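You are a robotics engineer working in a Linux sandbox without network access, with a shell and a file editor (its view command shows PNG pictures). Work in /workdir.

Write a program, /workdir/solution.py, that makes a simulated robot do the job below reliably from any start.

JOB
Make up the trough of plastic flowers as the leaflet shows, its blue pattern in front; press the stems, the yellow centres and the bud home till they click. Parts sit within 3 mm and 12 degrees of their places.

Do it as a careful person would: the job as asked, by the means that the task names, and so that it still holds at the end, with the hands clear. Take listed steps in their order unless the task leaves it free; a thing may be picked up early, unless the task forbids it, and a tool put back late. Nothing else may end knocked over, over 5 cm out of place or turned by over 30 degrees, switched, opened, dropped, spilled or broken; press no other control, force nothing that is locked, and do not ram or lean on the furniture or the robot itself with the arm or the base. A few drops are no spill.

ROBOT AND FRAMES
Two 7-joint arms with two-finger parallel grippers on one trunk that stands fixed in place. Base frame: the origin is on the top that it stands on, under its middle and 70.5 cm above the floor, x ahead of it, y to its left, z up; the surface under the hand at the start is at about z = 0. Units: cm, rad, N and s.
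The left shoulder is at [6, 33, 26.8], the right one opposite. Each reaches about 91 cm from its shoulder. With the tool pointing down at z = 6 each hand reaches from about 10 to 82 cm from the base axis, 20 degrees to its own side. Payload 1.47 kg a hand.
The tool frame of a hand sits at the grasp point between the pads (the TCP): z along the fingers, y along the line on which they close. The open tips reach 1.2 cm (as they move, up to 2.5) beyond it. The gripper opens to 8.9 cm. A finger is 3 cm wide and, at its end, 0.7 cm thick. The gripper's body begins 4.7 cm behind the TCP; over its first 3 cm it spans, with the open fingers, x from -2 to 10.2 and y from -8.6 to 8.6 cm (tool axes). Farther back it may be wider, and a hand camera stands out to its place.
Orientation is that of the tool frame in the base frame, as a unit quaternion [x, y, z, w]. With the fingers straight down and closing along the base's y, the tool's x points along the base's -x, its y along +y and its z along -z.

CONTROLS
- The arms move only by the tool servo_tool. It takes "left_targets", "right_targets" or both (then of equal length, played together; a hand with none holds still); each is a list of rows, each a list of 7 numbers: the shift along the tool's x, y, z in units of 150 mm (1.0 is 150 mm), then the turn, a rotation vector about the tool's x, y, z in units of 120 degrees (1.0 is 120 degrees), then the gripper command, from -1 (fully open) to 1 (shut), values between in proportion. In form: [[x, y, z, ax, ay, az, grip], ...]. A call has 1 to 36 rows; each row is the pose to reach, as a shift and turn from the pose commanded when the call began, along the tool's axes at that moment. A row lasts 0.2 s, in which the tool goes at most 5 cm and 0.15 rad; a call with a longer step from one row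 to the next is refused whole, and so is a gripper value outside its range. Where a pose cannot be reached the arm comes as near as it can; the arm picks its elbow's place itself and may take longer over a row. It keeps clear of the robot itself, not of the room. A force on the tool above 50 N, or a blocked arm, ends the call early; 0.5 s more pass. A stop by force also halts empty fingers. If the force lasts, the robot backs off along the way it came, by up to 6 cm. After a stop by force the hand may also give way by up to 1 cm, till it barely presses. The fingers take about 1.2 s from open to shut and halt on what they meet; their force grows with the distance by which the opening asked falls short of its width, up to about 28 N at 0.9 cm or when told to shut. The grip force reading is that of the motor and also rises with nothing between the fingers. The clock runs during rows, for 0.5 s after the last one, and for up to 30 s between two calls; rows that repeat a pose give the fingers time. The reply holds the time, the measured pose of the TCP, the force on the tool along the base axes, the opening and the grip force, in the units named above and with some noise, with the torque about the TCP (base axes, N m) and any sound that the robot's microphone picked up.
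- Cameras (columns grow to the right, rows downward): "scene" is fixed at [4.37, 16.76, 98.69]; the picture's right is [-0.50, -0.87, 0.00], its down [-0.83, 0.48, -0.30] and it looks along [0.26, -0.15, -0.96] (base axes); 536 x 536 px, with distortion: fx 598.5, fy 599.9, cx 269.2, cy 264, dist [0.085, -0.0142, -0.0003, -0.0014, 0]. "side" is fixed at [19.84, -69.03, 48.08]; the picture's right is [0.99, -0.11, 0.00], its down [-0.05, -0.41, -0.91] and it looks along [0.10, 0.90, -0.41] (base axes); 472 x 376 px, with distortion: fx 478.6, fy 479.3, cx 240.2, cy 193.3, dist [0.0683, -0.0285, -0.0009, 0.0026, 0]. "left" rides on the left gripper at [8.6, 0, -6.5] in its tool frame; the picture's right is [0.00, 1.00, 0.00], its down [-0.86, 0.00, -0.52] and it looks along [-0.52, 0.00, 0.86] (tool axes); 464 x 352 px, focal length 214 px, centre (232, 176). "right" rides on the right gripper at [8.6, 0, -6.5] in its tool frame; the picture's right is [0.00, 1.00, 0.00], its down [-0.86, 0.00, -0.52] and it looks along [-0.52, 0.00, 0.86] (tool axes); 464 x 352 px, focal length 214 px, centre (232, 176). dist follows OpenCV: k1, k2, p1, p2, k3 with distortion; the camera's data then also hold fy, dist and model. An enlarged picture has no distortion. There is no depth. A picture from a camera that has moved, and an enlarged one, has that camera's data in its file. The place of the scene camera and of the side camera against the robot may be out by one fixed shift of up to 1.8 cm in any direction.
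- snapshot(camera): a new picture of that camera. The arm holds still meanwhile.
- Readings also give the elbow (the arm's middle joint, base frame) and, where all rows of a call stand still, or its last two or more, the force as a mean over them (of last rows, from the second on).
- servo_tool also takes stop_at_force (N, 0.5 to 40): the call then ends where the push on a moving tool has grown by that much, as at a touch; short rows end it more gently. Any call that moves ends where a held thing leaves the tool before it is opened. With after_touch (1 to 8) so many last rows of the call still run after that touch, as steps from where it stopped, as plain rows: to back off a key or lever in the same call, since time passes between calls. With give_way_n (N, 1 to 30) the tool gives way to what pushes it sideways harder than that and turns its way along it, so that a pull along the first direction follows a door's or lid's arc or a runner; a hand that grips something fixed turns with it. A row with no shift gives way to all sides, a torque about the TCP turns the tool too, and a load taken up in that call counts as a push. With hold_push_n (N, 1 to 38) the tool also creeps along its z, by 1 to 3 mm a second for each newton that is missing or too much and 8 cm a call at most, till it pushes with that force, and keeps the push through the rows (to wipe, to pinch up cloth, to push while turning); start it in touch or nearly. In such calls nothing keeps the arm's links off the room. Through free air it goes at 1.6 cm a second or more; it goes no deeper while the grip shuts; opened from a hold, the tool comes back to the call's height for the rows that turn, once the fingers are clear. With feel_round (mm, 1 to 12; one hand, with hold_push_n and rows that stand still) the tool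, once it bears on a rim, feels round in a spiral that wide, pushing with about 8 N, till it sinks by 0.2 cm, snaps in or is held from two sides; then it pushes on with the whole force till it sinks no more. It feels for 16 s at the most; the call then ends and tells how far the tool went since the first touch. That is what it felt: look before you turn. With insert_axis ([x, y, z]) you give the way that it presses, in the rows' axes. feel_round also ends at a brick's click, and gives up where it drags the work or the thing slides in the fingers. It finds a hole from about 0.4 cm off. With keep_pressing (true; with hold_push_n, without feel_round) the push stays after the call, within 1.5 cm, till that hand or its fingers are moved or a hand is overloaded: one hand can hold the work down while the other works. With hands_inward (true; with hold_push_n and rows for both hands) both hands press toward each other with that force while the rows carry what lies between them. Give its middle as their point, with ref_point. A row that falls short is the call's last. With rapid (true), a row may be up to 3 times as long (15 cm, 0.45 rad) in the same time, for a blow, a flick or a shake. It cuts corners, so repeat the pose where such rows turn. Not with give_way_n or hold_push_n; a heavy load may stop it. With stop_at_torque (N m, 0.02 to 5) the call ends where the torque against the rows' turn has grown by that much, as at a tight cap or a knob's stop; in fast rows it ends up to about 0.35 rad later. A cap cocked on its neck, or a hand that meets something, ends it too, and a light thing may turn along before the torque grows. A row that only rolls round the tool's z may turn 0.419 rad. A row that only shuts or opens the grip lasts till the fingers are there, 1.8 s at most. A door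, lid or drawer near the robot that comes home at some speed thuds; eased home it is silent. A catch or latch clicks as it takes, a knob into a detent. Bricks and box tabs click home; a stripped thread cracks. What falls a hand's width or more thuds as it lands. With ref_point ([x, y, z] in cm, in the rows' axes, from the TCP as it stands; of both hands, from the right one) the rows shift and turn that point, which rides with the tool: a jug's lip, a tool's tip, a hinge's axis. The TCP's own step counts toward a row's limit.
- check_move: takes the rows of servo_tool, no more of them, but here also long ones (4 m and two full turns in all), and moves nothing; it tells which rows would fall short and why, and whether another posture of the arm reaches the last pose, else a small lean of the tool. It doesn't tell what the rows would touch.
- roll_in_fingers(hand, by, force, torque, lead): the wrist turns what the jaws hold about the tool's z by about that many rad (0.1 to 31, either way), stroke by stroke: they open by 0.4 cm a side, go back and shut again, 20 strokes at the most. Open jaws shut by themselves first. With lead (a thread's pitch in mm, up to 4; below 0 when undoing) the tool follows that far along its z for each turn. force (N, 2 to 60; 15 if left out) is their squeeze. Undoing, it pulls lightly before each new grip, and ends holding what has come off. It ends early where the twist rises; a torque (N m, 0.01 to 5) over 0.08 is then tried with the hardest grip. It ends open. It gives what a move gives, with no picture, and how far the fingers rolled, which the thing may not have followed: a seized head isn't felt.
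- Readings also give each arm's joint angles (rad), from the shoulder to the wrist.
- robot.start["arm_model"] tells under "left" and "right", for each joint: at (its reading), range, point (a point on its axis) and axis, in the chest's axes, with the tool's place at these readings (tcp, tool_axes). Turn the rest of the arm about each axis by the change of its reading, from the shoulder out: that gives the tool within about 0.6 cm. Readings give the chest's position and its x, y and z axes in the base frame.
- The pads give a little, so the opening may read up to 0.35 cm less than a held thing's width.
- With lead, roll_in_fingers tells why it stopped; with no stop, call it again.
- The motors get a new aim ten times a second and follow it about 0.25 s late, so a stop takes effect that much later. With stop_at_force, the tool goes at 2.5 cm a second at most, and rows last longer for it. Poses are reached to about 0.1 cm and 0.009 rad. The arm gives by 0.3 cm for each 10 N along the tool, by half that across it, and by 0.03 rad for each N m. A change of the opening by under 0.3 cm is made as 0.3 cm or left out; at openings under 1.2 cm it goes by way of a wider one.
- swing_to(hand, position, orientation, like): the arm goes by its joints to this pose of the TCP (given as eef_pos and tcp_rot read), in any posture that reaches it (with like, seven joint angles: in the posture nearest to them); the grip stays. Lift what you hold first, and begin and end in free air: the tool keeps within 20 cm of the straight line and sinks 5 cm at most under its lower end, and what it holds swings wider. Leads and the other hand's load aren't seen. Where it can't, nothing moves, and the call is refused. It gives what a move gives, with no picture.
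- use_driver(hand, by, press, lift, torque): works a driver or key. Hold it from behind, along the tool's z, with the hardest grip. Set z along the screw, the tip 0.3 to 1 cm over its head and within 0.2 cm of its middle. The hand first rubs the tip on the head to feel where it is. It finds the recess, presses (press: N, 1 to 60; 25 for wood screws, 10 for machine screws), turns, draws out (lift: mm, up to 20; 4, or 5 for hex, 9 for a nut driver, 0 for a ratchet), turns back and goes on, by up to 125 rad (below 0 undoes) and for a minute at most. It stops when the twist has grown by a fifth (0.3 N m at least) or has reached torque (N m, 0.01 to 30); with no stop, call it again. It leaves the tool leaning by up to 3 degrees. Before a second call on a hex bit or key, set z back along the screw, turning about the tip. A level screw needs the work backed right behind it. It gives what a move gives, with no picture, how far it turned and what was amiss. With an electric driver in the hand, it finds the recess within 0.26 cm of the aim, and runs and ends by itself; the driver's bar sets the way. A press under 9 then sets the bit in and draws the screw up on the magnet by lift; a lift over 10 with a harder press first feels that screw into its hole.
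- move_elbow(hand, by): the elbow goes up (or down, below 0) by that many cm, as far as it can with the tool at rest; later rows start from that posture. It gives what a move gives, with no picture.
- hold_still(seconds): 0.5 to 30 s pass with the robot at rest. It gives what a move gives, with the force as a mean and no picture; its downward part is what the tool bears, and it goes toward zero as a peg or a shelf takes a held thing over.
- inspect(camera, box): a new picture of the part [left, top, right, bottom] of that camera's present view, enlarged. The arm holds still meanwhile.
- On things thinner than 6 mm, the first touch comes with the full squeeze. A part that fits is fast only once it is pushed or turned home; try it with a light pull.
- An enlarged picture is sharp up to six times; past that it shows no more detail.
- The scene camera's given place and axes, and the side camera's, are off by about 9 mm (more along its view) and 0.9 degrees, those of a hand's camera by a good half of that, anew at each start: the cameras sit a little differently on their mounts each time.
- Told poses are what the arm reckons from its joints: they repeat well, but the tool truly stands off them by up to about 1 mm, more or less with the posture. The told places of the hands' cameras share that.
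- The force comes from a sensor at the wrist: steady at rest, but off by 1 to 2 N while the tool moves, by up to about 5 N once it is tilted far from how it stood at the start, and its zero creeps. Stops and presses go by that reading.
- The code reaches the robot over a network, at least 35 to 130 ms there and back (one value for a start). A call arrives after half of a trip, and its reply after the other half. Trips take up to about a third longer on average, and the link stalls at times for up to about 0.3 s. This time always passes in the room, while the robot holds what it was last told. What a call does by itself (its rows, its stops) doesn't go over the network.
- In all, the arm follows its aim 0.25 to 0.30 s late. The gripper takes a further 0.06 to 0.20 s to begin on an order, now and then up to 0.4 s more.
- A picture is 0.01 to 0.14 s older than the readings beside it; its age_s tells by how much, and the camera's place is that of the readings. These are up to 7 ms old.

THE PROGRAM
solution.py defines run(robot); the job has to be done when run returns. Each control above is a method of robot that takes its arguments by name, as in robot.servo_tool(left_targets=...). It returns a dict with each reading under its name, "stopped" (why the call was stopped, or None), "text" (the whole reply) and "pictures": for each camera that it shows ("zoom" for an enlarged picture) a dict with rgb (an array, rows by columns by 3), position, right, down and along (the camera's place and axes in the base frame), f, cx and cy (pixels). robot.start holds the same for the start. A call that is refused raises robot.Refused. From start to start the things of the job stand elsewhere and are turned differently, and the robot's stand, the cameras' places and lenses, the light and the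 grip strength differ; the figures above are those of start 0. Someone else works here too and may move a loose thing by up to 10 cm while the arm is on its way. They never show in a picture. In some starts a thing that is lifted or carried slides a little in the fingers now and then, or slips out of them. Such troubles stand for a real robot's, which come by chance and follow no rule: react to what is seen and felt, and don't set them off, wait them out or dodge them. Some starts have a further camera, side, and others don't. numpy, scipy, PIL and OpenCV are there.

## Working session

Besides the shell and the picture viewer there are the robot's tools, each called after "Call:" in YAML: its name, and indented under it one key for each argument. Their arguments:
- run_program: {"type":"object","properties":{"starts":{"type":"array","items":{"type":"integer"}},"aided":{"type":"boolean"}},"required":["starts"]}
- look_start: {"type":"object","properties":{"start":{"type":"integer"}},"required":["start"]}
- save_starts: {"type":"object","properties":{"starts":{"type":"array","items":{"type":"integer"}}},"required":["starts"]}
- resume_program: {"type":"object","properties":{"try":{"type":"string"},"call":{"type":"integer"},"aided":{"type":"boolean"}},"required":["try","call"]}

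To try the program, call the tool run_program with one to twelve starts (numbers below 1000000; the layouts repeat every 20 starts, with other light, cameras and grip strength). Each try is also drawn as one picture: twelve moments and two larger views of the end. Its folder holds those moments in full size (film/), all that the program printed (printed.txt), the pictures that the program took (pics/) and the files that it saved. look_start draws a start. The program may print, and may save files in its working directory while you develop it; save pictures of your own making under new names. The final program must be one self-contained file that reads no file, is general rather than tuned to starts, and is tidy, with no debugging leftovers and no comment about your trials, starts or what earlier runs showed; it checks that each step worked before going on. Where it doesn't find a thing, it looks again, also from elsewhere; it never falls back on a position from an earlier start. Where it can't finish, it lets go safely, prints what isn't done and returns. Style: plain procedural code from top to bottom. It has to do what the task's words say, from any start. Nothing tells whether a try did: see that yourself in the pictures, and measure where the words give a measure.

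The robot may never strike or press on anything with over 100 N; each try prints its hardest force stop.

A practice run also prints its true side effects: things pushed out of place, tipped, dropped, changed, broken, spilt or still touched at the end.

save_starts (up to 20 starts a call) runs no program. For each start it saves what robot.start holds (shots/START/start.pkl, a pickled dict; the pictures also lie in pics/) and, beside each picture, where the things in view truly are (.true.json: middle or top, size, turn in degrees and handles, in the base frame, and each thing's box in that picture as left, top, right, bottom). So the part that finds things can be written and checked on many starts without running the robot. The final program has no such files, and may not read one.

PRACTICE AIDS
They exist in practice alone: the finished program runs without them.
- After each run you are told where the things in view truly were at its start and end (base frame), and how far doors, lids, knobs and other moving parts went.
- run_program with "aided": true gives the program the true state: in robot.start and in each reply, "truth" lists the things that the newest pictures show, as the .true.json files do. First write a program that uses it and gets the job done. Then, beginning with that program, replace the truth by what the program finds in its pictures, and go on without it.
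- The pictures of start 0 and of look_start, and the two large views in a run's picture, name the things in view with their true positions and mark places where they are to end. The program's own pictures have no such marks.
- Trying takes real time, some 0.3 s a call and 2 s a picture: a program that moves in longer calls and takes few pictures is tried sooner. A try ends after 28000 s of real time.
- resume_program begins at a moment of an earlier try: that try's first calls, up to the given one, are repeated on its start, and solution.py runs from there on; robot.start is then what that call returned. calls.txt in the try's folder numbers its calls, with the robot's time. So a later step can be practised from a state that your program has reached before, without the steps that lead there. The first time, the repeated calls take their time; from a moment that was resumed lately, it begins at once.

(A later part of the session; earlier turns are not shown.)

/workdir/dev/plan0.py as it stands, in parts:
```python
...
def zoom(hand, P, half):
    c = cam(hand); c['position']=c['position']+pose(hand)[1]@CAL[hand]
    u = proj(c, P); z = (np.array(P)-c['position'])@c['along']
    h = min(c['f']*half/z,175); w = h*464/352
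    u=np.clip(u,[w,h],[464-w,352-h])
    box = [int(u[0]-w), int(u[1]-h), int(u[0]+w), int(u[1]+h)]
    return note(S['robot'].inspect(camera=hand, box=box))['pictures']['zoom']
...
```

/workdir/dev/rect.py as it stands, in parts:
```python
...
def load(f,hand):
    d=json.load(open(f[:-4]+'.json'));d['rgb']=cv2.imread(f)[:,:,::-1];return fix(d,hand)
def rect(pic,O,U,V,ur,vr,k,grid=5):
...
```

```bash
cd /workdir; cat src/40_see.py; cat dev/lib.py
```

```text
# ---------------------------------------------------------------- seeing

LENS = frame([8.63, 0, -6.52]) @ turned('y', -31.15) @ turned('z', 90)
# Each colour is a stretch of (log red/green, log green/blue), from pale to deep.
HUES = [('green', (-0.17, 0.20), (-0.80, 1.00)), ('green', (-0.30, 0.27), (-1.00, 0.78)),
        ('red', (0.55, 0.04), (1.50, -0.03)), ('pink', (0.27, -0.15), (1.30, -0.70)),
        ('orange', (0.33, 0.62), (0.85, 1.20)), ('yellow', (0.09, 0.72), (0.13, 1.60)),
        ('wood', (0.09, 0.20), (0.15, 0.42)), ('grey', (0.02, 0.00), (-0.08, 0.03)),
        ('room', (-0.20, 0.05), (-0.70, 0.22)), ('room', (-0.25, -0.08), (-1.40, -0.30))]
WOOD = np.array([0.13, 0.28])


def chroma(rgb):
    logs = np.log(rgb + 10.)
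    return logs[..., :2] - logs[..., 1:]


def colour_cast(rgb):
    """How far the board's colour in this picture lies from its usual one."""
    values = chroma(rgb[::3, ::3].astype(np.float32))[rgb[::3, ::3].max(2) > 50]
    middle = WOOD
    for _ in range(10):
        near = values[np.linalg.norm(values - middle, axis=1) < 0.13]
        if len(near) < 300:
            return np.zeros(2)
        middle = near.mean(0)
    return middle - WOOD


def likeness(view, colour):
    """For each pixel, from 0 to 1, how surely it has this colour."""
    if colour not in view['maps']:
        smooth = view['smooth']
        light = smooth.mean(2)
        if colour == 'dark':
            lead = (0.55 * np.median(light) - light) / (0.05 * np.median(light) + 1)
        else:
            values = chroma(smooth) - view['cast'].astype(np.float32)
            own, other = np.full((2, *light.shape), 9, np.float32)
            for name, pale, deep in HUES:
                x, y = values[..., 0] - pale[0], values[..., 1] - pale[1]
                dx, dy = deep[0] - pale[0], deep[1] - pale[1]
                share = np.clip((x * dx + y * dy) / (dx * dx + dy * dy), 0, 1)
                nearest = own if name == colour else other
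                np.minimum(nearest, np.hypot(x - share * dx, y - share * dy), out=nearest)
            lead = np.minimum((other - own) / 0.035, (smooth.max(2) - 14) / 3)
        view['maps'][colour] = (0.5 + 0.5 * np.tanh(lead / 2)).astype(np.float32)
    return view['maps'][colour]


def as_view(picture, hand=None):
    told = frame(picture['position'], np.array([picture['right'], picture['down'], picture['along']]).T)
    return dict(hand=hand, told=told, f=picture['f'], centre=np.array([picture['cx'], picture['cy']]) - 0.5,
                size=np.array(picture['rgb'].shape[1::-1]), maps={}, dist=picture.get('dist', (0, 0)),
                smooth=cv2.GaussianBlur(picture['rgb'].astype(np.float32), (0, 0), 0.9),
                cast=ARMS[hand]['cast'] if hand else colour_cast(picture['rgb']),
                gap=opening(hand) if hand else None)


def eye(view):
    """The camera's true pose, from the told one and its measured seat on the hand."""
    return view['told'] @ ARMS[view['hand']]['mount'] if view['hand'] else view['told']


def tool_in(view):
    return view['told'] @ inv(LENS)


def pixels(view, points):
    """Where points fall in a view, and their depth."""
    seen = carry(inv(eye(view)), points)
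    depth = np.maximum(seen[..., 2], 0.5)
    flat = seen[..., :2] / depth[..., None]
    square = np.minimum((flat ** 2).sum(-1, keepdims=True), 2)
    return flat * (1 + view['dist'][0] * square + view['dist'][1] * square ** 2) * view['f'] + view['centre'], depth


def within(view, spots, border=0):
    return ((spots > border) & (spots < view['size'] - 1 - border)).all(-1)


def sample(image, spots):
    return cv2.remap(image, np.clip(spots, -9, 9999).astype(np.float32), None, cv2.INTER_LINEAR)


def silhouette(view, form, pose, scale=1.0):
    spots = (pixels(view, carry(pose, form['points']))[0] + 0.5) * scale - 0.5
    mask = np.zeros((view['size'][::-1] * scale).astype(int), np.uint8)
    for corners in np.round(np.clip(spots, -2e4, 2e4) * 8).astype(np.int32)[form['faces']]:
        cv2.fillConvexPoly(mask, corners, 1, shift=3)
    return mask


def outline(view, form, pose, count=200):
    """Points of a shape that lie on its outline in a view, and the outward directions there."""
    spots = pixels(view, carry(pose, form['points']))[0]
    a, b, c = spots[form['faces']].transpose(1, 0, 2)
    facing = (b - a)[:, 0] * (c - a)[:, 1] > (b - a)[:, 1] * (c - a)[:, 0]
    one, two = form['beside'].T
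    edges = form['edges'][(facing[one] != facing[two]) | (one == two)]
    lines = spots[edges[:, 1]] - spots[edges[:, 0]]
    ends = np.r_[0, np.cumsum(np.minimum(np.linalg.norm(lines, axis=1), 3000))]
    marks = np.arange(0.5, ends[-1], 2.5)
    k = np.searchsorted(ends, marks) - 1
    share = ((marks - ends[k]) / (ends[k + 1] - ends[k]))[:, None]
    points = form['points'][edges[k, 0]] * (1 - share) + form['points'][edges[k, 1]] * share
    spots, across = pixels(view, carry(pose, points))[0], unit(lines[k] @ [[0, 1], [-1, 0]])
    keep = np.flatnonzero(within(view, spots, 7))
    mask = silhouette(view, form, pose)
    left, right = (mask[tuple(np.round(spots[keep] + s * across[keep]).astype(int).T[::-1])].astype(int) for s in (-2, 2))
    across[keep] *= (left - right)[:, None]
    keep = keep[left != right]
    keep = keep[np.linspace(0, len(keep) - 1, min(count, len(keep))).astype(int)]
    return points[keep], across[keep], edges[k[keep]], share[keep]


def finger_blocks(gap):
    tip, y = tip_reach(gap), gap / 2
    half = np.array([[[-1.5, 1.5], [y, y + 0.7], [tip - 4.1, tip]],
                     [[-0.75, 0.75], [y + 0.7, y + 1.3], [tip - 4.1, tip - 0.7]],
                     [[-2.1, 2.1], [y + 0.15, y + 4.3], [-8, tip - 3.9]]])
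    other = half.copy()
    other[:, 1] = -half[:, 1, ::-1]
    return np.concatenate([half, other, [[[-3, 3], [-5.3, 5.3], [-20, -4.3]]]])


def in_sight(view, points, others):
    """Which points the camera sees past its own fingers and past the points of other things."""
    to_tool = inv(tool_in(view))
    origin = carry(to_tool, eye(view)[:3, 3])
    rays = carry(to_tool, points) - origin + 1e-9
    blocks = finger_blocks(view['gap']) + [-0.06, 0.06]
    hits = np.sort((blocks[None] - origin[:, None]) / rays[:, None, :, None], axis=3)
    enter, leave = hits[..., 0].max(2), hits[..., 1].min(2)
    free = ~((enter < leave) & (enter < 1) & (leave > 0)).any(1)
    if len(others) and len(points):
        spots, depth = pixels(view, points)
        near, theirs = pixels(view, others)
        close = (theirs < depth.max()) & within(view, near, -20)
        cover = cdist(spots, near[close]) < 0.22 * view['f'] / theirs[close]
        free &= ~(cover & (theirs[close] < depth[:, None] - 0.15)).any(1)
    return free


def find_edges(view, colour, spots, across, reach):
    """How far out from each spot the colour ends, in pixels, and whether it plainly does."""
    steps = np.arange(-reach - 5, reach + 6)
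    line = spots[:, None] + steps[:, None] * across[:, None]
    aside = across[:, None] @ [[0, 1], [-1, 0]]
    shade = sum(sample(view['smooth'], line + s * aside) for s in (-1, 0, 1)) / 3
    slope = np.linalg.norm(np.gradient(np.sqrt(shade + 20), axis=1), axis=2)
    alike = ndimage.uniform_filter1d(sample(likeness(view, colour), line), 3, axis=1)
    drop = alike[:, 1:-9] - alike[:, 9:-1]
    peak = (slope[:, 5:-5] >= slope[:, 4:-6]) & (slope[:, 5:-5] >= slope[:, 6:-4])
    score = peak * np.sqrt(slope[:, 5:-5]) * (drop > 0.3) * drop * within(view, line[:, 5:-5], 5) / (1 + (steps[5:-5] / reach) ** 2)
    rows, best = np.arange(len(spots)), score.argmax(1)
    before, at, after = (slope[rows, best + 5 + s] for s in (-1, 0, 1))
    return best - reach + np.clip((after - before) / (2 * (2 * at - before - after) + 1e-6), -0.5, 0.5), score.max(1) > 0


def nudged(pose, change):
    return pose @ frame(change[:3], Rotation.from_rotvec(change[3:]).as_matrix())


def fit(form, colour, pose, views, others=(), doubt=(1, 1, 1, 20, 20, 20), reaches=(0.7, 0.5, 0.3, 0.2, 0.12, 0.08)):
    """Move a shape till its outline lies on the edges of its colour in all the views.

    doubt is how far off the given pose may be along and about its own axes. Returns the
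    pose and the share of the visible outline that was found.
    """
    pivot = frame(form.get('pivot', form['middle']))
    start, change, drift = pose @ pivot, np.zeros(6), np.zeros((len(views), 2))
    prior = 1 / np.r_[doubt[:3], np.radians(doubt[3:]), [0.025] * drift.size] ** 2
    found = 0.
    for reach in reaches:
        placed = nudged(start, change)
        rows, gaps, weights, good, total = [], [], [], 0, 0
        for k, view in enumerate(views):
            points, across = outline(view, form, placed @ inv(pivot))[:2]
            points = points - pivot[:3, 3]
            free = in_sight(view, carry(placed, points), others)
            points, across = points[free], across[free]
            if len(points) < 8:
                continue
            spots, depth = pixels(view, carry(placed, points))
            size = depth / view['f']
            gap, plain = find_edges(view, colour, spots + drift[k] / size[:, None], across, int(np.clip(reach / size.mean(), 2, 70)))
            row = np.zeros((len(points), len(prior)))
            for j, step in enumerate(np.eye(6) * 1e-4):
                row[:, j] = ((pixels(view, carry(nudged(start, change + step), points))[0] - spots) * across).sum(1) * size / 1e-4
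            row[:, 6 + 2 * k:8 + 2 * k] = across
            rows.append(row[plain])
            gaps.append((gap * size)[plain])
            weights.append(np.full(plain.sum(), 40 / max(len(points), 60) / (0.012 + 0.2 * size.mean()) ** 2))
            good += (plain & (abs(gap) * size < 0.04 + size)).sum()
            total += len(points)
        if not total or sum(map(len, gaps)) < 8:
            return pose, 0.
        rows, gaps, weights = np.vstack(rows), np.concatenate(gaps), np.concatenate(weights)
        step, state = np.zeros(len(prior)), np.r_[change, drift.ravel()]
        for width in reach * np.array([0.6, 0.4, 0.25, 0.2]):
            trust = weights / (1 + ((gaps - rows @ step) / width) ** 2) ** 2
            step = np.linalg.solve(rows.T * trust @ rows + np.diag(prior), rows.T * trust @ gaps - prior * state)
        change, drift, found = change + step[:6], drift + step[6:].reshape(-1, 2), good / total
    return nudged(start, change) @ inv(pivot), found

import sys,os,pickle,json,time
os.chdir('/workdir')
def load_src(*names):
    for n in names: exec(compile(open(f'src/{n}.py').read(),n,'exec'),globals())
import glob
load_src(*[os.path.basename(f)[:-3] for f in sorted(glob.glob('src/*.py'))])
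np.set_printoptions(suppress=True,linewidth=200,precision=3)
CAL={'left':([-0.137,0.599,-0.192],[-0.289,0.195,-0.317]),'right':([-0.548,0.447,0.88],[-0.203,-0.086,-0.054])}
def setup(n=0):
    st=pickle.load(open(f'shots/{n}/start.pkl','rb'));NOW['read']=st;read_arms(st)
    for h in HANDS:
        ARMS[h]['cast']=colour_cast(st['pictures'][h]['rgb'])
        if n==0: ARMS[h]['mount']=frame(LENS[:3,:3].T@CAL[h][0],Rotation.from_rotvec(np.radians(CAL[h][1])).as_matrix())
    return st
def V(d):
    NOW['read']=d['read'];return as_view(d,d['hand'])
def draw(view,form,pose,colour=None,others=(),k=1.0,gam=0.8,text=''):
    im=(255*(np.clip(view['smooth'][:,:,::-1],0,255)/255)**gam).astype(np.uint8);im=cv2.resize(im,None,fx=k,fy=k,interpolation=cv2.INTER_CUBIC)
    pts=carry(pose,outline(view,form,pose,600)[0])
    if len(pts):
        fr=in_sight(view,pts,others)
        for u,f in zip(pixels(view,pts)[0],fr): cv2.circle(im,tuple(np.round(((u+.5)*k-.5)*8).astype(int).tolist()),4,(255,255,255) if f else (255,0,0),-1,cv2.LINE_AA,3)
    cv2.putText(im,text,(3,14),0,0.5,(0,255,255),1)
    return im
def sheet(ims,cols,out='dev/v.png'):
    H=max(i.shape[0] for i in ims);W=max(i.shape[1] for i in ims)
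    ims=[np.pad(i,((0,H-i.shape[0]),(0,W-i.shape[1]),(0,0))) for i in ims]
    while len(ims)%cols: ims.append(ims[0]*0)
    cv2.imwrite(out,np.vstack([np.hstack(ims[j:j+cols]) for j in range(0,len(ims),cols)]))
def ps(p): return f"{p[:3,3]} tilt {tilt(p):.1f} hd {heading(p):.1f}"
```

```bash
cd /workdir; for f in x.py mkx.sh dry.py ml.py shapefit.py shapes0.py t6.py t7.py rect.py; do echo "=== $f"; cat dev/$f; done
```

```text
=== x.py
import pickle,time
LOG=[]
CAL={'left':[-0.137,0.599,-0.192],'right':[-0.548,0.447,0.88]}
def begin(robot,bench=(30.5,8)):
    np.set_printoptions(suppress=True,linewidth=200,precision=2)
    NOW.update(robot=robot,read=robot.start,bench=np.array(bench,float))
    st=dict(robot.start); 
    if 'arm_model' not in st: st['arm_model']=MODEL
    read_arms(st)
def add(kind,p,yaw=0,**k):
    THINGS.append(dict(kind=kind,pose=frame(p)@turned('z',yaw),**k)); return THINGS[-1]
def goto(hand,pose,then=()):
    ar=surroundings(hand)
    r=hand_room([pose],carried_balls(hand),ar)[0]
    if r<0.6: raise Trouble(f'hand room {r:.1f}')
    Q,c=best_postures(hand,[pose,*then],ar)
    swing(hand,Q); return True
def attempt(f,*a,**k):
    try: return f(*a,**k)
    except Trouble as e: print('FAIL',str(e)[:200])
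LENS=frame([8.63,0,-6.52])@turned('y',-31.15)@turned('z',90)
def keep(tag,pic,hand):
    d=dict(pic);d['tag']=tag;d['hand']=hand;d['read']={k:v for k,v in NOW['read'].items() if k not in('pictures','text','truth','arm_model')};LOG.append(d)
def dump(): pickle.dump(LOG,open('log.pkl','wb'))
def still(t=0.5): return order('hold_still',seconds=t)
def shot(tag,hand,P,half):
    q=carry(inv(tool(hand)@shifted(LENS,CAL[hand])),P);u=q[:2]/q[2]*213.5+[232,176]
    h=min(213.5*half/q[2],175);w=h*464/352;u=np.clip(u,[w,h],[464-w,352-h])
    keep(tag,order('inspect',camera=hand,box=[int(u[0]-w),int(u[1]-h),int(u[0]+w),int(u[1]+h)])['pictures']['zoom'],hand)
def full(tag,hand): keep(tag,order('snapshot',camera=hand)['pictures'][hand],hand)
def watch(hand,P,dist,yaw,lean,up=0.):
    R=downward(yaw,lean);a=np.radians(31.2+up)
    return goto(hand,shifted(R,np.array(P)-carry(R,[8.6,0,-6.5]+dist*np.array([-np.sin(a),0,np.cos(a)]))))
def brief(tag,hand):
    r=NOW['read'];extra=[l for l in r['text'].split('\n') if l and not l.startswith(('left_','right_','chest','time','left joints','right joints','stopped in'))]
    print(tag,round(r['time'],1),np.array(r[hand+'_eef_pos']),'F',np.array(r[hand+'_contact_force']),'gap',round(r[hand+'_finger_gap'],2),r[hand+'_grasp_force'],(r['stopped'] or '')[:40],extra or '')
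def start0(inserted=False):
    T={}
    T['trough']=add('trough',[30.5,8,.8],-90);add('rack',[44,8,.8],90)
    for k,y,ty in(('long',5.5,8),('short',10.5,15.5),('medium',15.5,.5)): T[k]=add(k,[30.7,ty-.2,4.5] if inserted else [44,y,.8])
    T['bud']=add('bud',[44,.5,.8])
    for n,k,p,y in(('leaf0','leaf',[26.8,32,.8],-34),('leaf1','leaf',[33.5,30.5,.8],-90),('leaf','leaf',[42.5,30.5,.8],-90),('calyx','calyx',[17.7,18.4,0],-109),('calyx1','calyx',[38.6,14.6,.8],44),('calyx2','calyx',[44.1,20.6,.8],-63),('largered','large',[19.7,-15.1,.8],63),('large','large',[33.5,-14.8,.8],-90),('largeorange','large',[43.4,-17.5,.8],9),('smallred','small',[17.5,-5.8,.2],0),('small','small',[36.1,-8.1,.8],-5),('smallorange','small',[44.3,-4.6,.8],23),('centre','centre',[21.8,5.3,.8],0)): T[n]=add(k,p,y)
    return T
MODEL={"left": {"at": [1.06413, -0.40492, -0.38537, 2.0375, -0.1494, 1.48178, -2.42042], "range": [[-3.05433, 3.05433], [-2.02458, 2.05949], [-3.05433, 3.05433], [-0.05236, 3.15905], [-3.05433, 3.05433], [-1.65806, 3.10669], [-3.05433, 3.05433]], "point": [[6.0, 33.0, 0.0], [6.0, 33.0, 0.0], [0.4, 43.09, 26.93], [4.3, 40.14, 28.85], [31.2, 18.05, 33.49], [31.2, 18.05, 33.49], [36.92, 13.03, 23.8]], "axis": [[0.0, 0.0, -1.0], [0.8744, 0.4852, 0.0], [0.1911, -0.3444, -0.9192], [0.6427, 0.7517, -0.148], [-0.7486, 0.6573, 0.0875], [0.6598, 0.7514, 0.0002], [-0.0011, 0.0007, 1.0]], "slides": [False, False, False, False, False, False, False], "tcp": [36.94, 13.02, 8.82], "tool_axes": [[-1.0, -0.0006, -0.0011], [-0.0006, 1.0, -0.0007], [0.0011, -0.0007, -1.0]]}, "right": {"at": [1.04074, -0.36006, -0.35779, 1.99439, -0.12427, 1.48597, -2.42688], "range": [[-3.05433, 3.05433], [-2.02458, 2.05949], [-3.05433, 3.05433], [-0.05236, 3.15905], [-3.05433, 3.05433], [-1.65806, 3.10669], [-3.05433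, 3.05433]], "point": [[6.0, -33.0, 0.0], [6.0, -33.0, 0.0], [0.78, -41.91, 27.43], [4.69, -38.86, 29.16], [31.59, -16.8, 33.95], [31.59, -16.8, 33.95], [37.34, -11.82, 24.25]], "axis": [[0.0, 0.0, 1.0], [-0.8627, 0.5057, 0.0], [-0.1781, -0.3039, 0.9359], [-0.6424, 0.7564, 0.1234], [0.7527, 0.653, -0.0839], [-0.6553, 0.7554, -0.0002], [0.0008, 0.0004, -1.0]], "slides": [False, False, False, False, False, False, False], "tcp": [37.35, -11.81, 9.27], "tool_axes": [[-1.0, 0.0002, -0.0008], [0.0002, 1.0, 0.0004], [0.0008, 0.0004, -1.0]]}}
=== mkx.sh
#!/bin/bash
cd /workdir; cat src/00_head.py src/10_arms.py dev/shapes0.py src/30_move.py dev/x.py dev/$1.py > solution.py
=== dry.py
import sys,pickle,runpy,numpy as np,os
from scipy.spatial.transform import Rotation as Rot
G=runpy.run_path('solution.py')
st=pickle.load(open(f'shots/{sys.argv[1] if len(sys.argv)>1 else 0}/start.pkl','rb'))
class Mock:
    Refused=type('Refused',(Exception,),{})
    def __init__(s): s.start=st; s.r={k:v for k,v in st.items() if k not in('pictures','arm_model')}; s.r['stopped']=None; s.r['text']=''
    def put(s,h,p,R,like):
        Q=G['postures'](h,G['frame'](p,R),1440)
        if not len(Q): print('UNREACHABLE',h,p); return
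        q=Q[np.argmin(((Q-like)**2).sum(1))]
        s.r=dict(s.r); s.r[h+'_eef_pos']=list(np.round(p,2)); s.r[h+'_tcp_rot']=list(Rot.from_matrix(R).as_quat()); s.r[h+'_joint angles']=list(q)
    def swing_to(s,hand,position,orientation,like=None):
        s.put(hand,np.array(position),Rot.from_quat(orientation).as_matrix(),np.array(like)); s.r['time']+=3; return s.r
    def servo_tool(s,left_targets=None,right_targets=None,**kw):
        for h,rows in(('left',left_targets),('right',right_targets)):
            if rows is None: continue
            assert len(rows)<=36
            p0=np.array(s.r[h+'_eef_pos']);R0=Rot.from_quat(s.r[h+'_tcp_rot']).as_matrix();last=np.zeros(7)
            for row in map(np.array,rows):
                assert np.linalg.norm((row-last)[:3])*15<=5 and np.linalg.norm((row-last)[3:6])*2.0944<=0.15; last=row
                s.put(h,p0+R0@row[:3]*15,R0@Rot.from_rotvec(row[3:6]*2.0944).as_matrix(),np.array(s.r[h+'_joint angles']))
            s.r[h+'_finger_gap']=(1-row[6])*4.45; s.r['time']+=0.2*len(rows)+0.5
        return s.r
    def hold_still(s,seconds): return s.r
    def inspect(s,camera,box):
        assert 0<=box[0]<box[2]<=464 and 0<=box[1]<box[3]<=352,box
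        return dict(pictures=dict(zoom=st['pictures'][camera]))
    def snapshot(s,camera): return dict(pictures={camera:st['pictures'][camera]})
os.chdir('/tmp'); G['run'](Mock())
=== ml.py
import sys,re,pickle,cv2,numpy as np
# usage: ml.py log.pkl regex out cols scale
L=pickle.load(open(sys.argv[1],'rb')); pat=sys.argv[2]; out=sys.argv[3]; cols=int(sys.argv[4]); sc=float(sys.argv[5])
gam=float(sys.argv[6]) if len(sys.argv)>6 else 1
ims=[]
for i,d in enumerate(L):
    if not re.match(pat,d['tag']): continue
    im=(255*(d['rgb'][:,:,::-1]/255.)**gam).astype(np.uint8)
    im=cv2.resize(im,None,fx=sc,fy=sc,interpolation=cv2.INTER_CUBIC if sc>1 else cv2.INTER_AREA)
    cv2.putText(im,f"{i} {d['tag']}",(3,14),0,0.5,(0,255,255),1); ims.append(im)
H=max(i.shape[0] for i in ims);W=max(i.shape[1] for i in ims)
ims=[np.pad(i,((0,H-i.shape[0]),(0,W-i.shape[1]),(0,0))) for i in ims]
while len(ims)%cols: ims.append(ims[0]*0)
cv2.imwrite(out,np.vstack([np.hstack(ims[j:j+cols]) for j in range(0,len(ims),cols)]))
=== shapefit.py
exec(open('/workdir/dev/lib.py').read())
setup();L=pickle.load(open('runs/014_start0/log.pkl','rb'))
kind=sys.argv[1]
INIT=dict(
 calyx=(5,'green',[.66,1.2,.29],[[.6,.6,.08,0,0],[.85,.72,.27,0,.03],[1.15,.87,.33,0,.04],[1.45,1.02,.25,0,.03],[1.62,1.12,.06,0,0]],[((15,16,17,18,19),[17.7,18.4,0],-109),((21,),None,-109),((22,23),None,-109)]),
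 leaf=(2,'green',[.7,1.3,.5],[[.7,.6,.1,0,0],[1.1,.9,.7,0,.1],[1.7,1.2,1.1,0,.2],[2.4,1.45,1.1,0,.2],[3.1,1.6,.6,0,.1],[3.6,1.6,.03,0,0]],[((4,5,6),[42.5,30.5,.8],-90)]),
 large=(6,'pink',[.55,.7,.29],[[.65,.25,.3,.07,0],[1.5,.35,.95,.3,0],[2.3,.6,1.4,.45,0],[2.7,1.1,1.5,.45,0],[2.9,1.7,1.2,.25,0],[2.97,2.1,.75,.1,0],[3.0,2.3,.15,0,0]],[((37,38,39,40,41,42),[33.5,-14.8,.8],-90),((43,44,45,46,47,48,49),None,-90)]),
 small=(5,'pink',[.55,.7,.29],[[.65,.25,.35,.1,0],[1.2,.3,.8,.3,0],[1.7,.5,1.15,.45,0],[1.9,.9,1.25,.45,0],[2.0,1.4,1.05,.28,0],[2.05,1.75,.65,.1,0],[2.05,1.9,.12,0,0]],[((50,51,52,53,54,55),[36.1,-8.1,.8],-5),((56,57,58,59,60,61,62),None,-5)]))
n,colour,hub,ribs,groups=INIT[kind]
x0=np.r_[hub,np.ravel(ribs)];x=x0.copy()
if os.path.exists(f'dev/{kind}.npy'): x=np.load(f'dev/{kind}.npy')
def pieces(x): return tube(*x[:3])+petals(n,x[3:].reshape(-1,5))
form=shape(pieces(x))
views=[];poses=[]
def tl(d): return frame(d['read']['left_eef_pos'],Rotation.from_quat(d['read']['left_tcp_rot']).as_matrix())
table=frame(groups[0][1])@turned('z',groups[0][2])
pre={'calyx':20,'large':42,'small':55}.get(kind)
for g,(idx,p,yaw) in enumerate(groups):
    vs=[V(L[i]) for i in idx]
    if p is not None:
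        P,q=fit(form,colour,table,vs);table=P;print(ps(P),q);ps_=[P]*len(vs)
    else:
        ps_=[tl(L[i])@inv(tl(L[pre]))@table for i in idx]
    for i,v,P in zip(idx,vs,ps_):
        if p is None: P,q=fit(form,colour,P,[v],doubt=(.2,.2,.2,3,3,3))
        v['group']=g if p is not None else -1;v['i']=i;views.append(v);poses.append(P)
def hidden(v,pts):
    if v['hand']=='left': return in_sight(v,pts,())
    u=dict(v);T=tl(L[v['i']]);o=carry(inv(T),eye(v)[:3,3]);rays=carry(inv(T),pts)-o+1e-9
    bl=finger_blocks(L[v['i']]['read']['left_finger_gap'])+[-.25,.25];h=np.sort((bl[None]-o[:,None])/rays[:,None,:,None],axis=3)
    e,l=h[...,0].max(2),h[...,1].min(2);return ~((e<l)&(e<1)).any(1)
nv=len(views);d=np.zeros(6+6*nv);base=list(poses)
def place(k,d): return nudged(nudged(base[k],d[:6]) if views[k]['group']==0 else base[k],d[6+6*k:12+6*k])
for it,reach in enumerate((.3,.3,.2,.2,.15,.12,.1,.08,.08,.06,.06)):
    form=shape(pieces(x));obs=[]
    for k,v in enumerate(views):
        P=place(k,d);pts,ac,ed,sh=outline(v,form,P,300);m=hidden(v,carry(P,pts));pts,ac,ed,sh=pts[m],ac[m],ed[m],sh[m]
        u,z=pixels(v,carry(P,pts));s=z/v['f'];gap,ok=find_edges(v,colour,u,ac,int(max(3,reach/s.mean())))
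        obs.append((ed[ok],sh[ok],ac[ok],(u+gap[:,None]*ac)[ok],s[ok]))
    def res(y,split=False):
        pts=np.vstack([p for p,_ in pieces(y[:len(x)])]);d=y[len(x):];out=[]
        for k,(v,(ed,sh,ac,u,s)) in enumerate(zip(views,obs)):
            out.append(((pixels(v,carry(place(k,d),pts[ed[:,0]]*(1-sh)+pts[ed[:,1]]*sh))[0]-u)*ac).sum(1)*s)
        if split: return out
        r=np.concatenate(out)/0.015;r=np.sign(r)*np.sqrt(np.log1p(r*r))
        pr=[d[6+6*k:12+6*k]/([.01,.01,.01,.001,.001,.001] if v['group']==0 else [.1,.1,.1,.02,.02,.02]) for k,v in enumerate(views)]
        top=pts[:,2].max()-dict(calyx=1.2,leaf=1.72,large=2.33,small=1.9)[kind]
        return np.r_[r,(y[:len(x)]-x0)/0.12,(y[:len(x)]-x)/0.06,np.ravel(pr),top/0.01]
    y=least_squares(res,np.r_[x,d],max_nfev=6).x;x,d=y[:len(x)],y[len(x):]
print('rms',[round(float(np.median(abs(r)))*10,2) for r in res(y,True)]);print(x[:3].round(2).tolist(),x[3:].reshape(-1,5).round(2).tolist());print(ps(place(0,d)))
np.save(f'dev/{kind}.npy',x);form=shape(pieces(x));print(np.ptp(form['points'],axis=0))
sheet([draw(v,form,place(k,d),text=str(v['i'])) for k,v in enumerate(views)][:12],4)
=== shapes0.py
def cyl(r,z0,z1,r1=None):
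    r1=r if r1 is None else r1
    return np.array([[(r+(r1-r)*f)*np.cos(a),(r+(r1-r)*f)*np.sin(a),z0+(z1-z0)*f] for f in np.linspace(0,1,int(np.hypot(z1-z0,r1-r)/0.4)+2) for a in np.linspace(0,6.28,int(max(r,r1)*15)+4)])
def boxc(x,y,z):
    P=np.mgrid[-x:x:int(x*4+2)*1j,-y:y:int(y*4+2)*1j,0:z:int(z*2+2)*1j].reshape(3,-1).T
    return P[(abs(P[:,0])>x-1e-6)|(abs(P[:,1])>y-1e-6)|(P[:,2]>z-1e-6)]
SHAPES={k:dict(cloud=v) for k,v in dict(trough=boxc(10.75,4.1,6.8),rack=boxc(9.5,2,3),leaf=boxc(3.6,1.1,1.7),calyx=cyl(.7,0,1.2,1.55),large=cyl(1,0,2.3,3),small=cyl(1,0,1.9,2.05),centre=cyl(.8,0,2),long=cyl(.45,0,17.8),medium=cyl(.45,0,14.8),short=cyl(.45,0,11.8),bud=np.vstack([cyl(.45,0,16),cyl(1,15.7,19)])).items()}
=== t6.py
def run(robot):
    start(robot); L='left'; Rr='right'
    try:
        swing(Rr,[30,-28,40],-180); swing(Rr,[30,-17,22],-270,-45)
        for name,y,top,ty in (('long',5.5,18.6,8),('med',15.5,15.6,0.5),('short',10.5,12.6,15.5)):
            yaw=270 if name!='med' else 180
            swing(L,[44,y,27],yaw,gap=3)
            fine(L,[44.03,y-0.04,top-4.8+2.45]); grip(L,0); brief('grip',L)
            shift(L,[0,0,5],step=0.5,stop_at_force=15); brief('lift',L)
            go(L,[44,y,top+18]); swing(L,[30.5,ty,top+18],270 if name!='med' else 90)
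            ln=top-0.8
            fine(L,[30.55,ty-0.07,7.6+ln-4.8+2.45]); brief('hover',L)
            shot(name+'h',L,[30.5,ty,7.6],2); shot(name+'h',Rr,[30.5,ty,8.6],3)
            shift(L,[0,0,-5.4],step=0.15,stop_at_force=3); brief('touch',L)
            for k in range(16):
                shift(L,[0,0,-0.12],hold=2); brief('  push',L)
                if S['r']['left_contact_force'][2]>36: break
            shot(name+'in',Rr,[30.5,ty,9],3)
            grip(L,3); brief('open',L)
            go(L,[30.5,ty,32])
            shot(name+'out',Rr,[30.5,ty,14],9)
    finally: dump()
=== t7.py
def run(robot):
    begin(robot); T=start0(); L='left'; Rr='right'
    obs=shifted(downward(90,90),[30,-14,20]); park=shifted(downward(45,0),[30,-35,35])
    try:
        for yaw,lean,p in((90,40,[30,14,42]),(90,10,[30,24,50]),(45,25,[22,22,45]),(120,25,[45,20,45])):
            if attempt(goto,L,shifted(downward(yaw+180,-lean),p)): still(); full('trolley',L)
        for name,P,yaw,gap,half in (('leaf',[42.5,30.5,1.4],270,4,4),('calyx',[17.7,18.4,0.6],0,5,2.2),('centre',[21.8,5.3,1.6],270,4.5,1.8),('large',[33.5,-14.8,2],0,7.5,3.8),('small',[36.1,-8.1,1.8],0,5.5,2.7)):
            goto(Rr,park if name in('large','small') else obs)
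            set_gap(L,8.9); n=0
            for y,l in ((0,30),(270,30),(315,-10),(45,-10),(270,-15),(0,-20),(90,-15),(225,-10),(90,35),(135,25),(240,-10)):
                if n<5 and attempt(watch,L,P,19,y,l,up=-8): still(); shot(name+'_table',L,P,half); n+=1
            z0={'calyx':0}.get(name,0.8)
            G=shifted(downward(yaw),[P[0]+.03,P[1]-.04,z0+0.25+2.45])
            if name=='leaf': G=frame([P[0]+.03,P[1]-.04,z0+.45])@downward(270,-15)@frame([-0.6,0,-2.45])
            H=shifted(G,[0,0,7])
            set_gap(L,gap)
            if not attempt(goto,L,H,[G]): continue
            for k in range(4): glide(L,shifted(G,[0,0,3])); print('   err',tool(L)[:3,3]-G[:3,3]-[0,0,3],round(apart(tool(L),G)[1],2))
            slide(L,[0,0,-3],pace=0.3,stop_at_force=4); brief(name+' down',L); shot(name+'_pre',L,G[:3,3]-[0,0,2],half)
            for g in np.arange(gap-0.6,0.5,-0.35):
                set_gap(L,g)
                r=NOW['read']; print('   ',round(g,2),r['left_finger_gap'],r['left_grasp_force'],r['left_contact_force'])
                if r['left_finger_gap']>g+0.6: break
            glide(L,H); brief(name+' up',L); shot(name+'_own',L,H[:3,3]-[0,0,2],half)
            ARMS[L]['load']=T[name]; T[name]['grasp']=inv(G)@T[name]['pose']
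            if name in('large','small'): goto(L,shifted(downward(0),[30,10,32])); goto(Rr,obs)
            for y,l in((270,0),(315,0),(0,0),(45,0),(270,50)):
                R=downward(y,l)
                if attempt(goto,L,shifted(R,[30,0,30]-2*R[:3,2])): still(); shot(name+'_side',Rr,[30,0,30],half)
            shot(name+'_own',L,carry(tool(L),[0,0,2]),half)
            if name in('large','small'): goto(L,shifted(downward(0),[30,10,32])); goto(Rr,park)
            goto(L,H,[G]); glide(L,shifted(G,[0,0,1])); slide(L,[0,0,-1],pace=0.2,stop_at_force=3); set_gap(L,gap); ARMS[L]['load']=None; brief(name+' back',L); glide(L,H)
    finally: dump()
=== rect.py
import pickle,json,numpy as np,cv2,sys
sys.path.insert(0,'dev')
from kin0 import projd
from scipy.spatial.transform import Rotation as Rot
CAL={'left':([-0.137,0.599,-0.192],[-0.289,0.195,-0.317]),'right':([-0.548,0.447,0.88],[-0.203,-0.086,-0.054])}
a=np.radians(31.15);s,c=np.sin(a),np.cos(a)
M=np.array([[0,1,0],[-c,0,-s],[-s,0,c]]).T
def fix(d,hand=None):
    t,w=CAL[hand or d['hand']];R=np.array([d['right'],d['down'],d['along']]).T
    d=dict(d);d['position']=np.array(d['position'])+R@M.T@t;R=R@Rot.from_rotvec(np.radians(w)).as_matrix()
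    d['right'],d['down'],d['along']=R.T;return d
def load(f,hand):
    d=json.load(open(f[:-4]+'.json'));d['rgb']=cv2.imread(f)[:,:,::-1];return fix(d,hand)
def rect(pic,O,U,V,ur,vr,k,grid=5):
    u=np.arange(ur[0],ur[1],1/k*np.sign(ur[1]-ur[0]));v=np.arange(vr[0],vr[1],1/k*np.sign(vr[1]-vr[0]))
    P=np.array(O)+u[None,:,None]*np.array(U)+v[:,None,None]*np.array(V)
    x,z=projd(pic,P);x[z<1]=-9
    im=cv2.remap(np.ascontiguousarray(pic['rgb'][:,:,::-1]),x.astype(np.float32)-0.5,None,cv2.INTER_LINEAR)
    for g in np.arange(-100,101,grid):
        i=int(round((g-ur[0])*k*np.sign(ur[1]-ur[0])));j=int(round((g-vr[0])*k*np.sign(vr[1]-vr[0])))
        if 0<=i<im.shape[1]: im[:,i]=im[:,i]*0.6+np.array([0,100,100]);cv2.putText(im,f'{g:g}',(i+1,10),0,0.35,(0,255,255))
        if 0<=j<im.shape[0]: im[j]=im[j]*0.6+np.array([0,100,100]);cv2.putText(im,f'{g:g}',(1,j-1),0,0.35,(0,255,255))
    return im
if __name__=='__main__':
    ims=[]
    for i,(x0,y0) in((11,(30.5,8)),(1,(30.5,18)),(15,(25.5,8))):
        s=pickle.load(open(f'shots/{i}/start.pkl','rb'))
        ims.append(rect(s['pictures']['scene'],[x0,y0,0.4],[0,1,0],[1,0,0],(65,-60),(45,-40),7))
    p=load('runs/009_start0/pics/006_right.png','right')
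    ims.append(cv2.resize(rect(p,[30.5,43,0],[1,0,0],[0,0,1],(-40,60),(62,-6),8.75),ims[0].shape[1::-1]))
    cv2.imwrite('dev/v.png',np.vstack([np.hstack(ims[:2]),np.hstack(ims[2:])]))
```

View /workdir/start0/pics/000_scene.png

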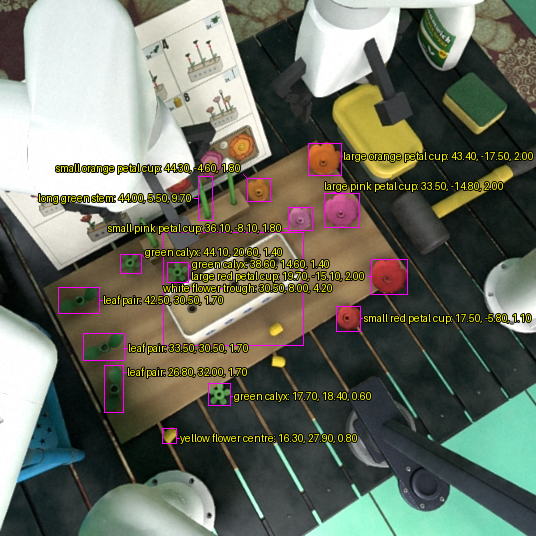

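```bash
cd /workdir; ls runs/004_start0 runs/004_start0/pics runs/007_start0 runs/007_start0/pics runs/013_start0 runs/014_start0| head -150
```

```text
runs/004_start0:
calls.txt
film
film.png
pics
printed.txt
solution.py

runs/004_start0/pics:
000_left.json
000_left.png
000_right.json
000_right.png
000_scene.json
000_scene.png
000_side.json
000_side.png
003_left.json
003_left.png
004_zoom.json
004_zoom.png
005_zoom.json
005_zoom.png
006_zoom.json
006_zoom.png
007_zoom.json
007_zoom.png
008_zoom.json
008_zoom.png
009_zoom.json
009_zoom.png
010_zoom.json
010_zoom.png
011_zoom.json
011_zoom.png
012_zoom.json
012_zoom.png
013_zoom.json
013_zoom.png
014_zoom.json
014_zoom.png
015_zoom.json
015_zoom.png
016_zoom.json
016_zoom.png
017_zoom.json
017_zoom.png
019_zoom.json
019_zoom.png
020_zoom.json
020_zoom.png

runs/007_start0:
calls.txt
film
film.png
pics
printed.txt
solution.py

runs/007_start0/pics:
000_left.json
000_left.png
000_right.json
000_right.png
000_scene.json
000_scene.png
000_side.json
000_side.png
004_left.json
004_left.png
005_zoom.json
005_zoom.png
006_zoom.json
006_zoom.png
007_zoom.json
007_zoom.png
009_zoom.json
009_zoom.png
010_zoom.json
010_zoom.png
011_zoom.json
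011_zoom.png
012_zoom.json
012_zoom.png
013_zoom.json
013_zoom.png
014_zoom.json
014_zoom.png
017_zoom.json
017_zoom.png
020_zoom.json
020_zoom.png
023_zoom.json
023_zoom.png
025_zoom.json
025_zoom.png
029_zoom.json
029_zoom.png
031_zoom.json
031_zoom.png
036_zoom.json
036_zoom.png
037_zoom.json
037_zoom.png
041_zoom.json
041_zoom.png
043_zoom.json
043_zoom.png
046_zoom.json
046_zoom.png
048_zoom.json
048_zoom.png
050_zoom.json
050_zoom.png
052_zoom.json
052_zoom.png
055_zoom.json
055_zoom.png
057_zoom.json
057_zoom.png

runs/013_start0:
calls.txt
film
film.png
log.pkl
pics
printed.txt
solution.py

runs/014_start0:
calls.txt
film
film.png
log.pkl
pics
printed.txt
solution.py
```

```bash
cd /workdir; python -c "
import cv2,numpy as np,glob
fs=sorted(glob.glob('runs/004_start0/pics/*zoom.png'))+sorted(glob.glob('runs/007_start0/pics/0[01]*zoom.png'))
ims=[]
for f in fs:
    im=cv2.resize(cv2.imread(f),(290,220),interpolation=cv2.INTER_AREA);cv2.putText(im,f[5:8]+f[-12:-9],(3,14),0,0.5,(0,0,255),1);ims.append(im)
while len(ims)%6: ims.append(ims[0]*0)
cv2.imwrite('dev/v.png',np.vstack([np.hstack(ims[j:j+6]) for j in range(0,len(ims),6)]))"
```

```text
(no output)
```

View /workdir/dev/v.png

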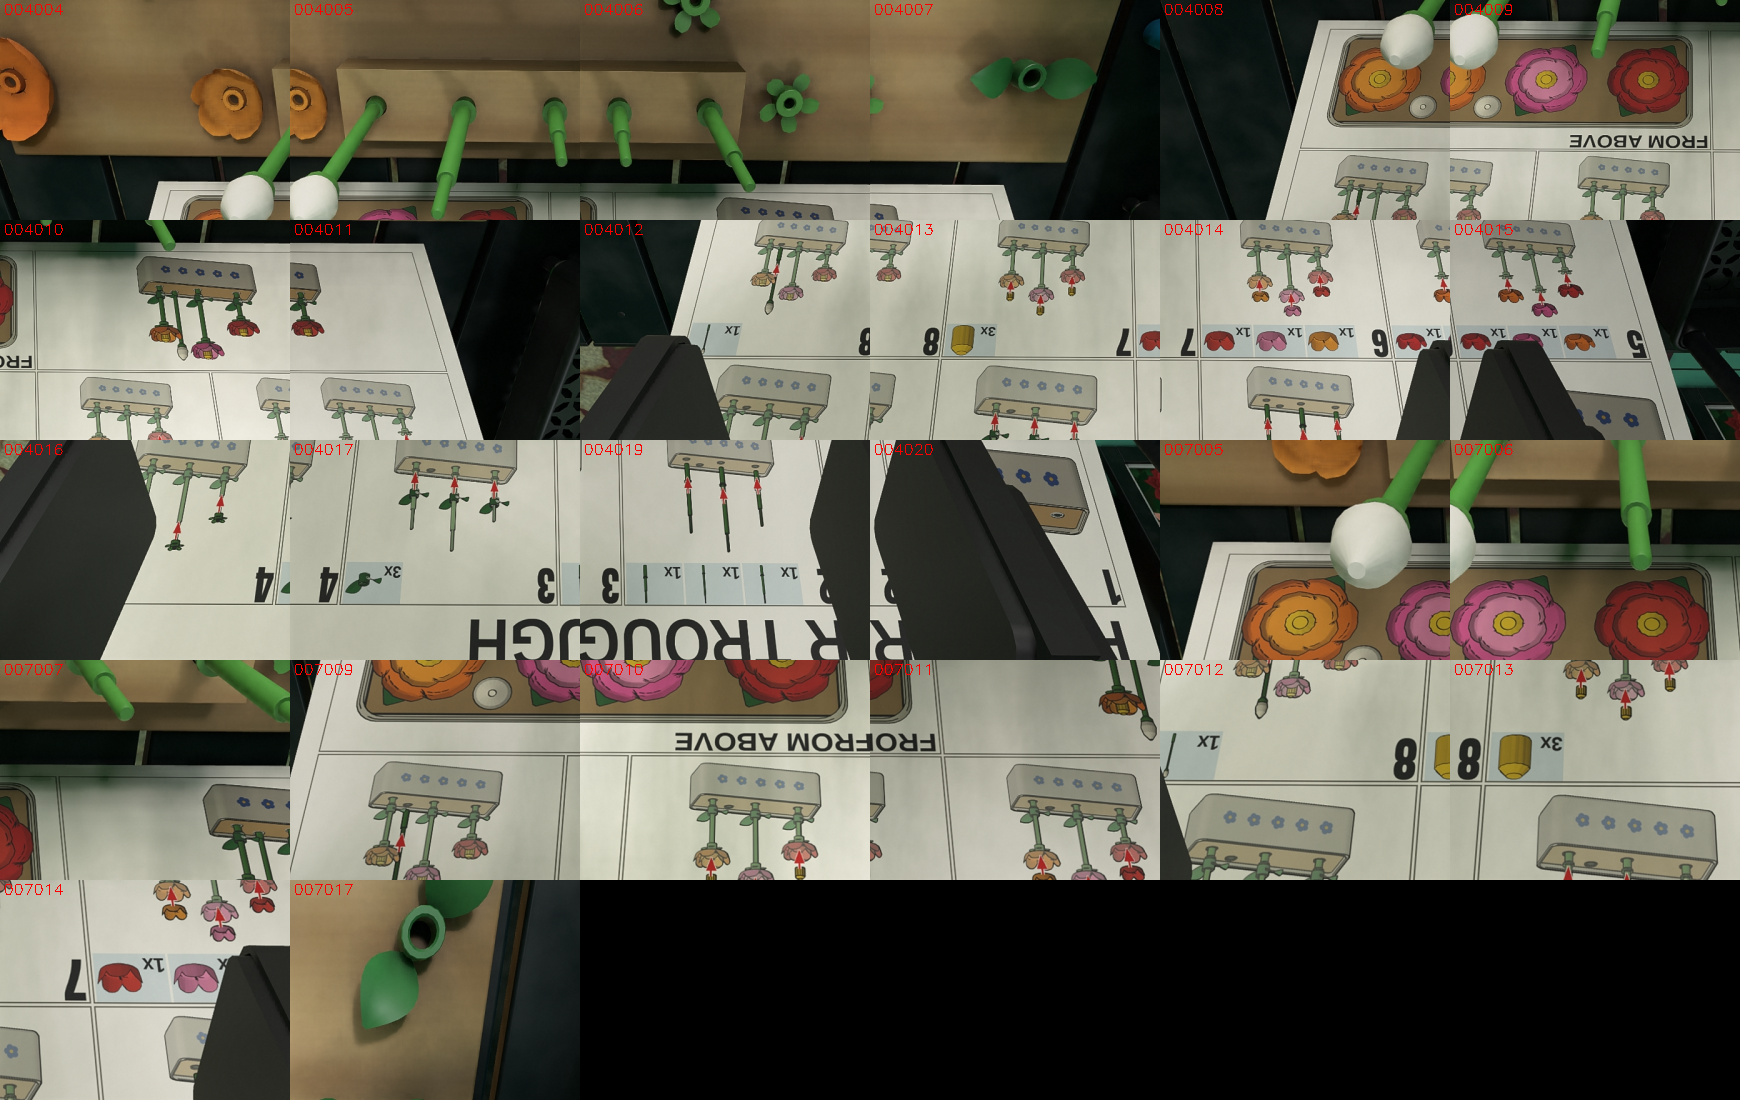

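```bash
cd /workdir; cat > /tmp/a.py <<'E'
import sys;sys.path.insert(0,'dev')
from rect import *
import numpy as np,cv2
from scipy.optimize import least_squares
P=[load(f'runs/{r}_start0/pics/{n:03d}_zoom.png','left') for r,n in(('004',8),('004',9),('007',5),('007',6),('007',9),('007',10))]
for p in P: print(p['position'],p['rgb'].shape)
def R(p,x0,a,k=40,grid=100):
    a=np.radians(a);return rect(p,[x0,8,0],[0,1,0],[np.sin(a),0,np.cos(a)],(2,-19),(11,0),k,grid)
best=[]
for x0 in np.arange(48,52,.1):
  for a in np.arange(15,35,1.):
    A=R(P[1],x0,a,8).astype(float);B=R(P[3],x0,a,8).astype(float);C=R(P[5],x0,a,8).astype(float)
    e=0
    for X in (B,C):
        m=(A.sum(2)>0)&(X.sum(2)>0);e+=np.abs(A-X)[m].mean()
    best.append((e,x0,a))
best.sort();print(best[:8]);_,x0,a=best[0]
cv2.imwrite('dev/v.png',np.vstack([np.hstack([R(P[0],x0,a),R(P[1],x0,a)]),np.hstack([R(P[2],x0,a),R(P[3],x0,a)])]))
E
python /tmp/a.py
```

```text
[33.467  8.509 42.771] (352, 464, 3)
[33.477  8.509 42.771] (352, 464, 3)
[37.506  4.59  36.751] (352, 464, 3)
[37.506  4.59  36.751] (352, 464, 3)
[37.506  4.6   36.761] (352, 464, 3)
[37.506  4.6   36.761] (352, 464, 3)
[(np.float64(21.849950755386924), np.float64(49.50000000000002), np.float64(27.0)), (np.float64(22.060121422167427), np.float64(49.40000000000002), np.float64(28.0)), (np.float64(22.127277296626303), np.float64(49.20000000000002), np.float64(29.0)), (np.float64(22.239705153913704), np.float64(49.30000000000002), np.float64(28.0)), (np.float64(22.296635397975116), np.float64(49.60000000000002), np.float64(26.0)), (np.float64(22.4975940192094), np.float64(49.60000000000002), np.float64(27.0)), (np.float64(22.62349633690409), np.float64(49.700000000000024), np.float64(26.0)), (np.float64(22.701263035931277), np.float64(49.40000000000002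), np.float64(27.0))]
```

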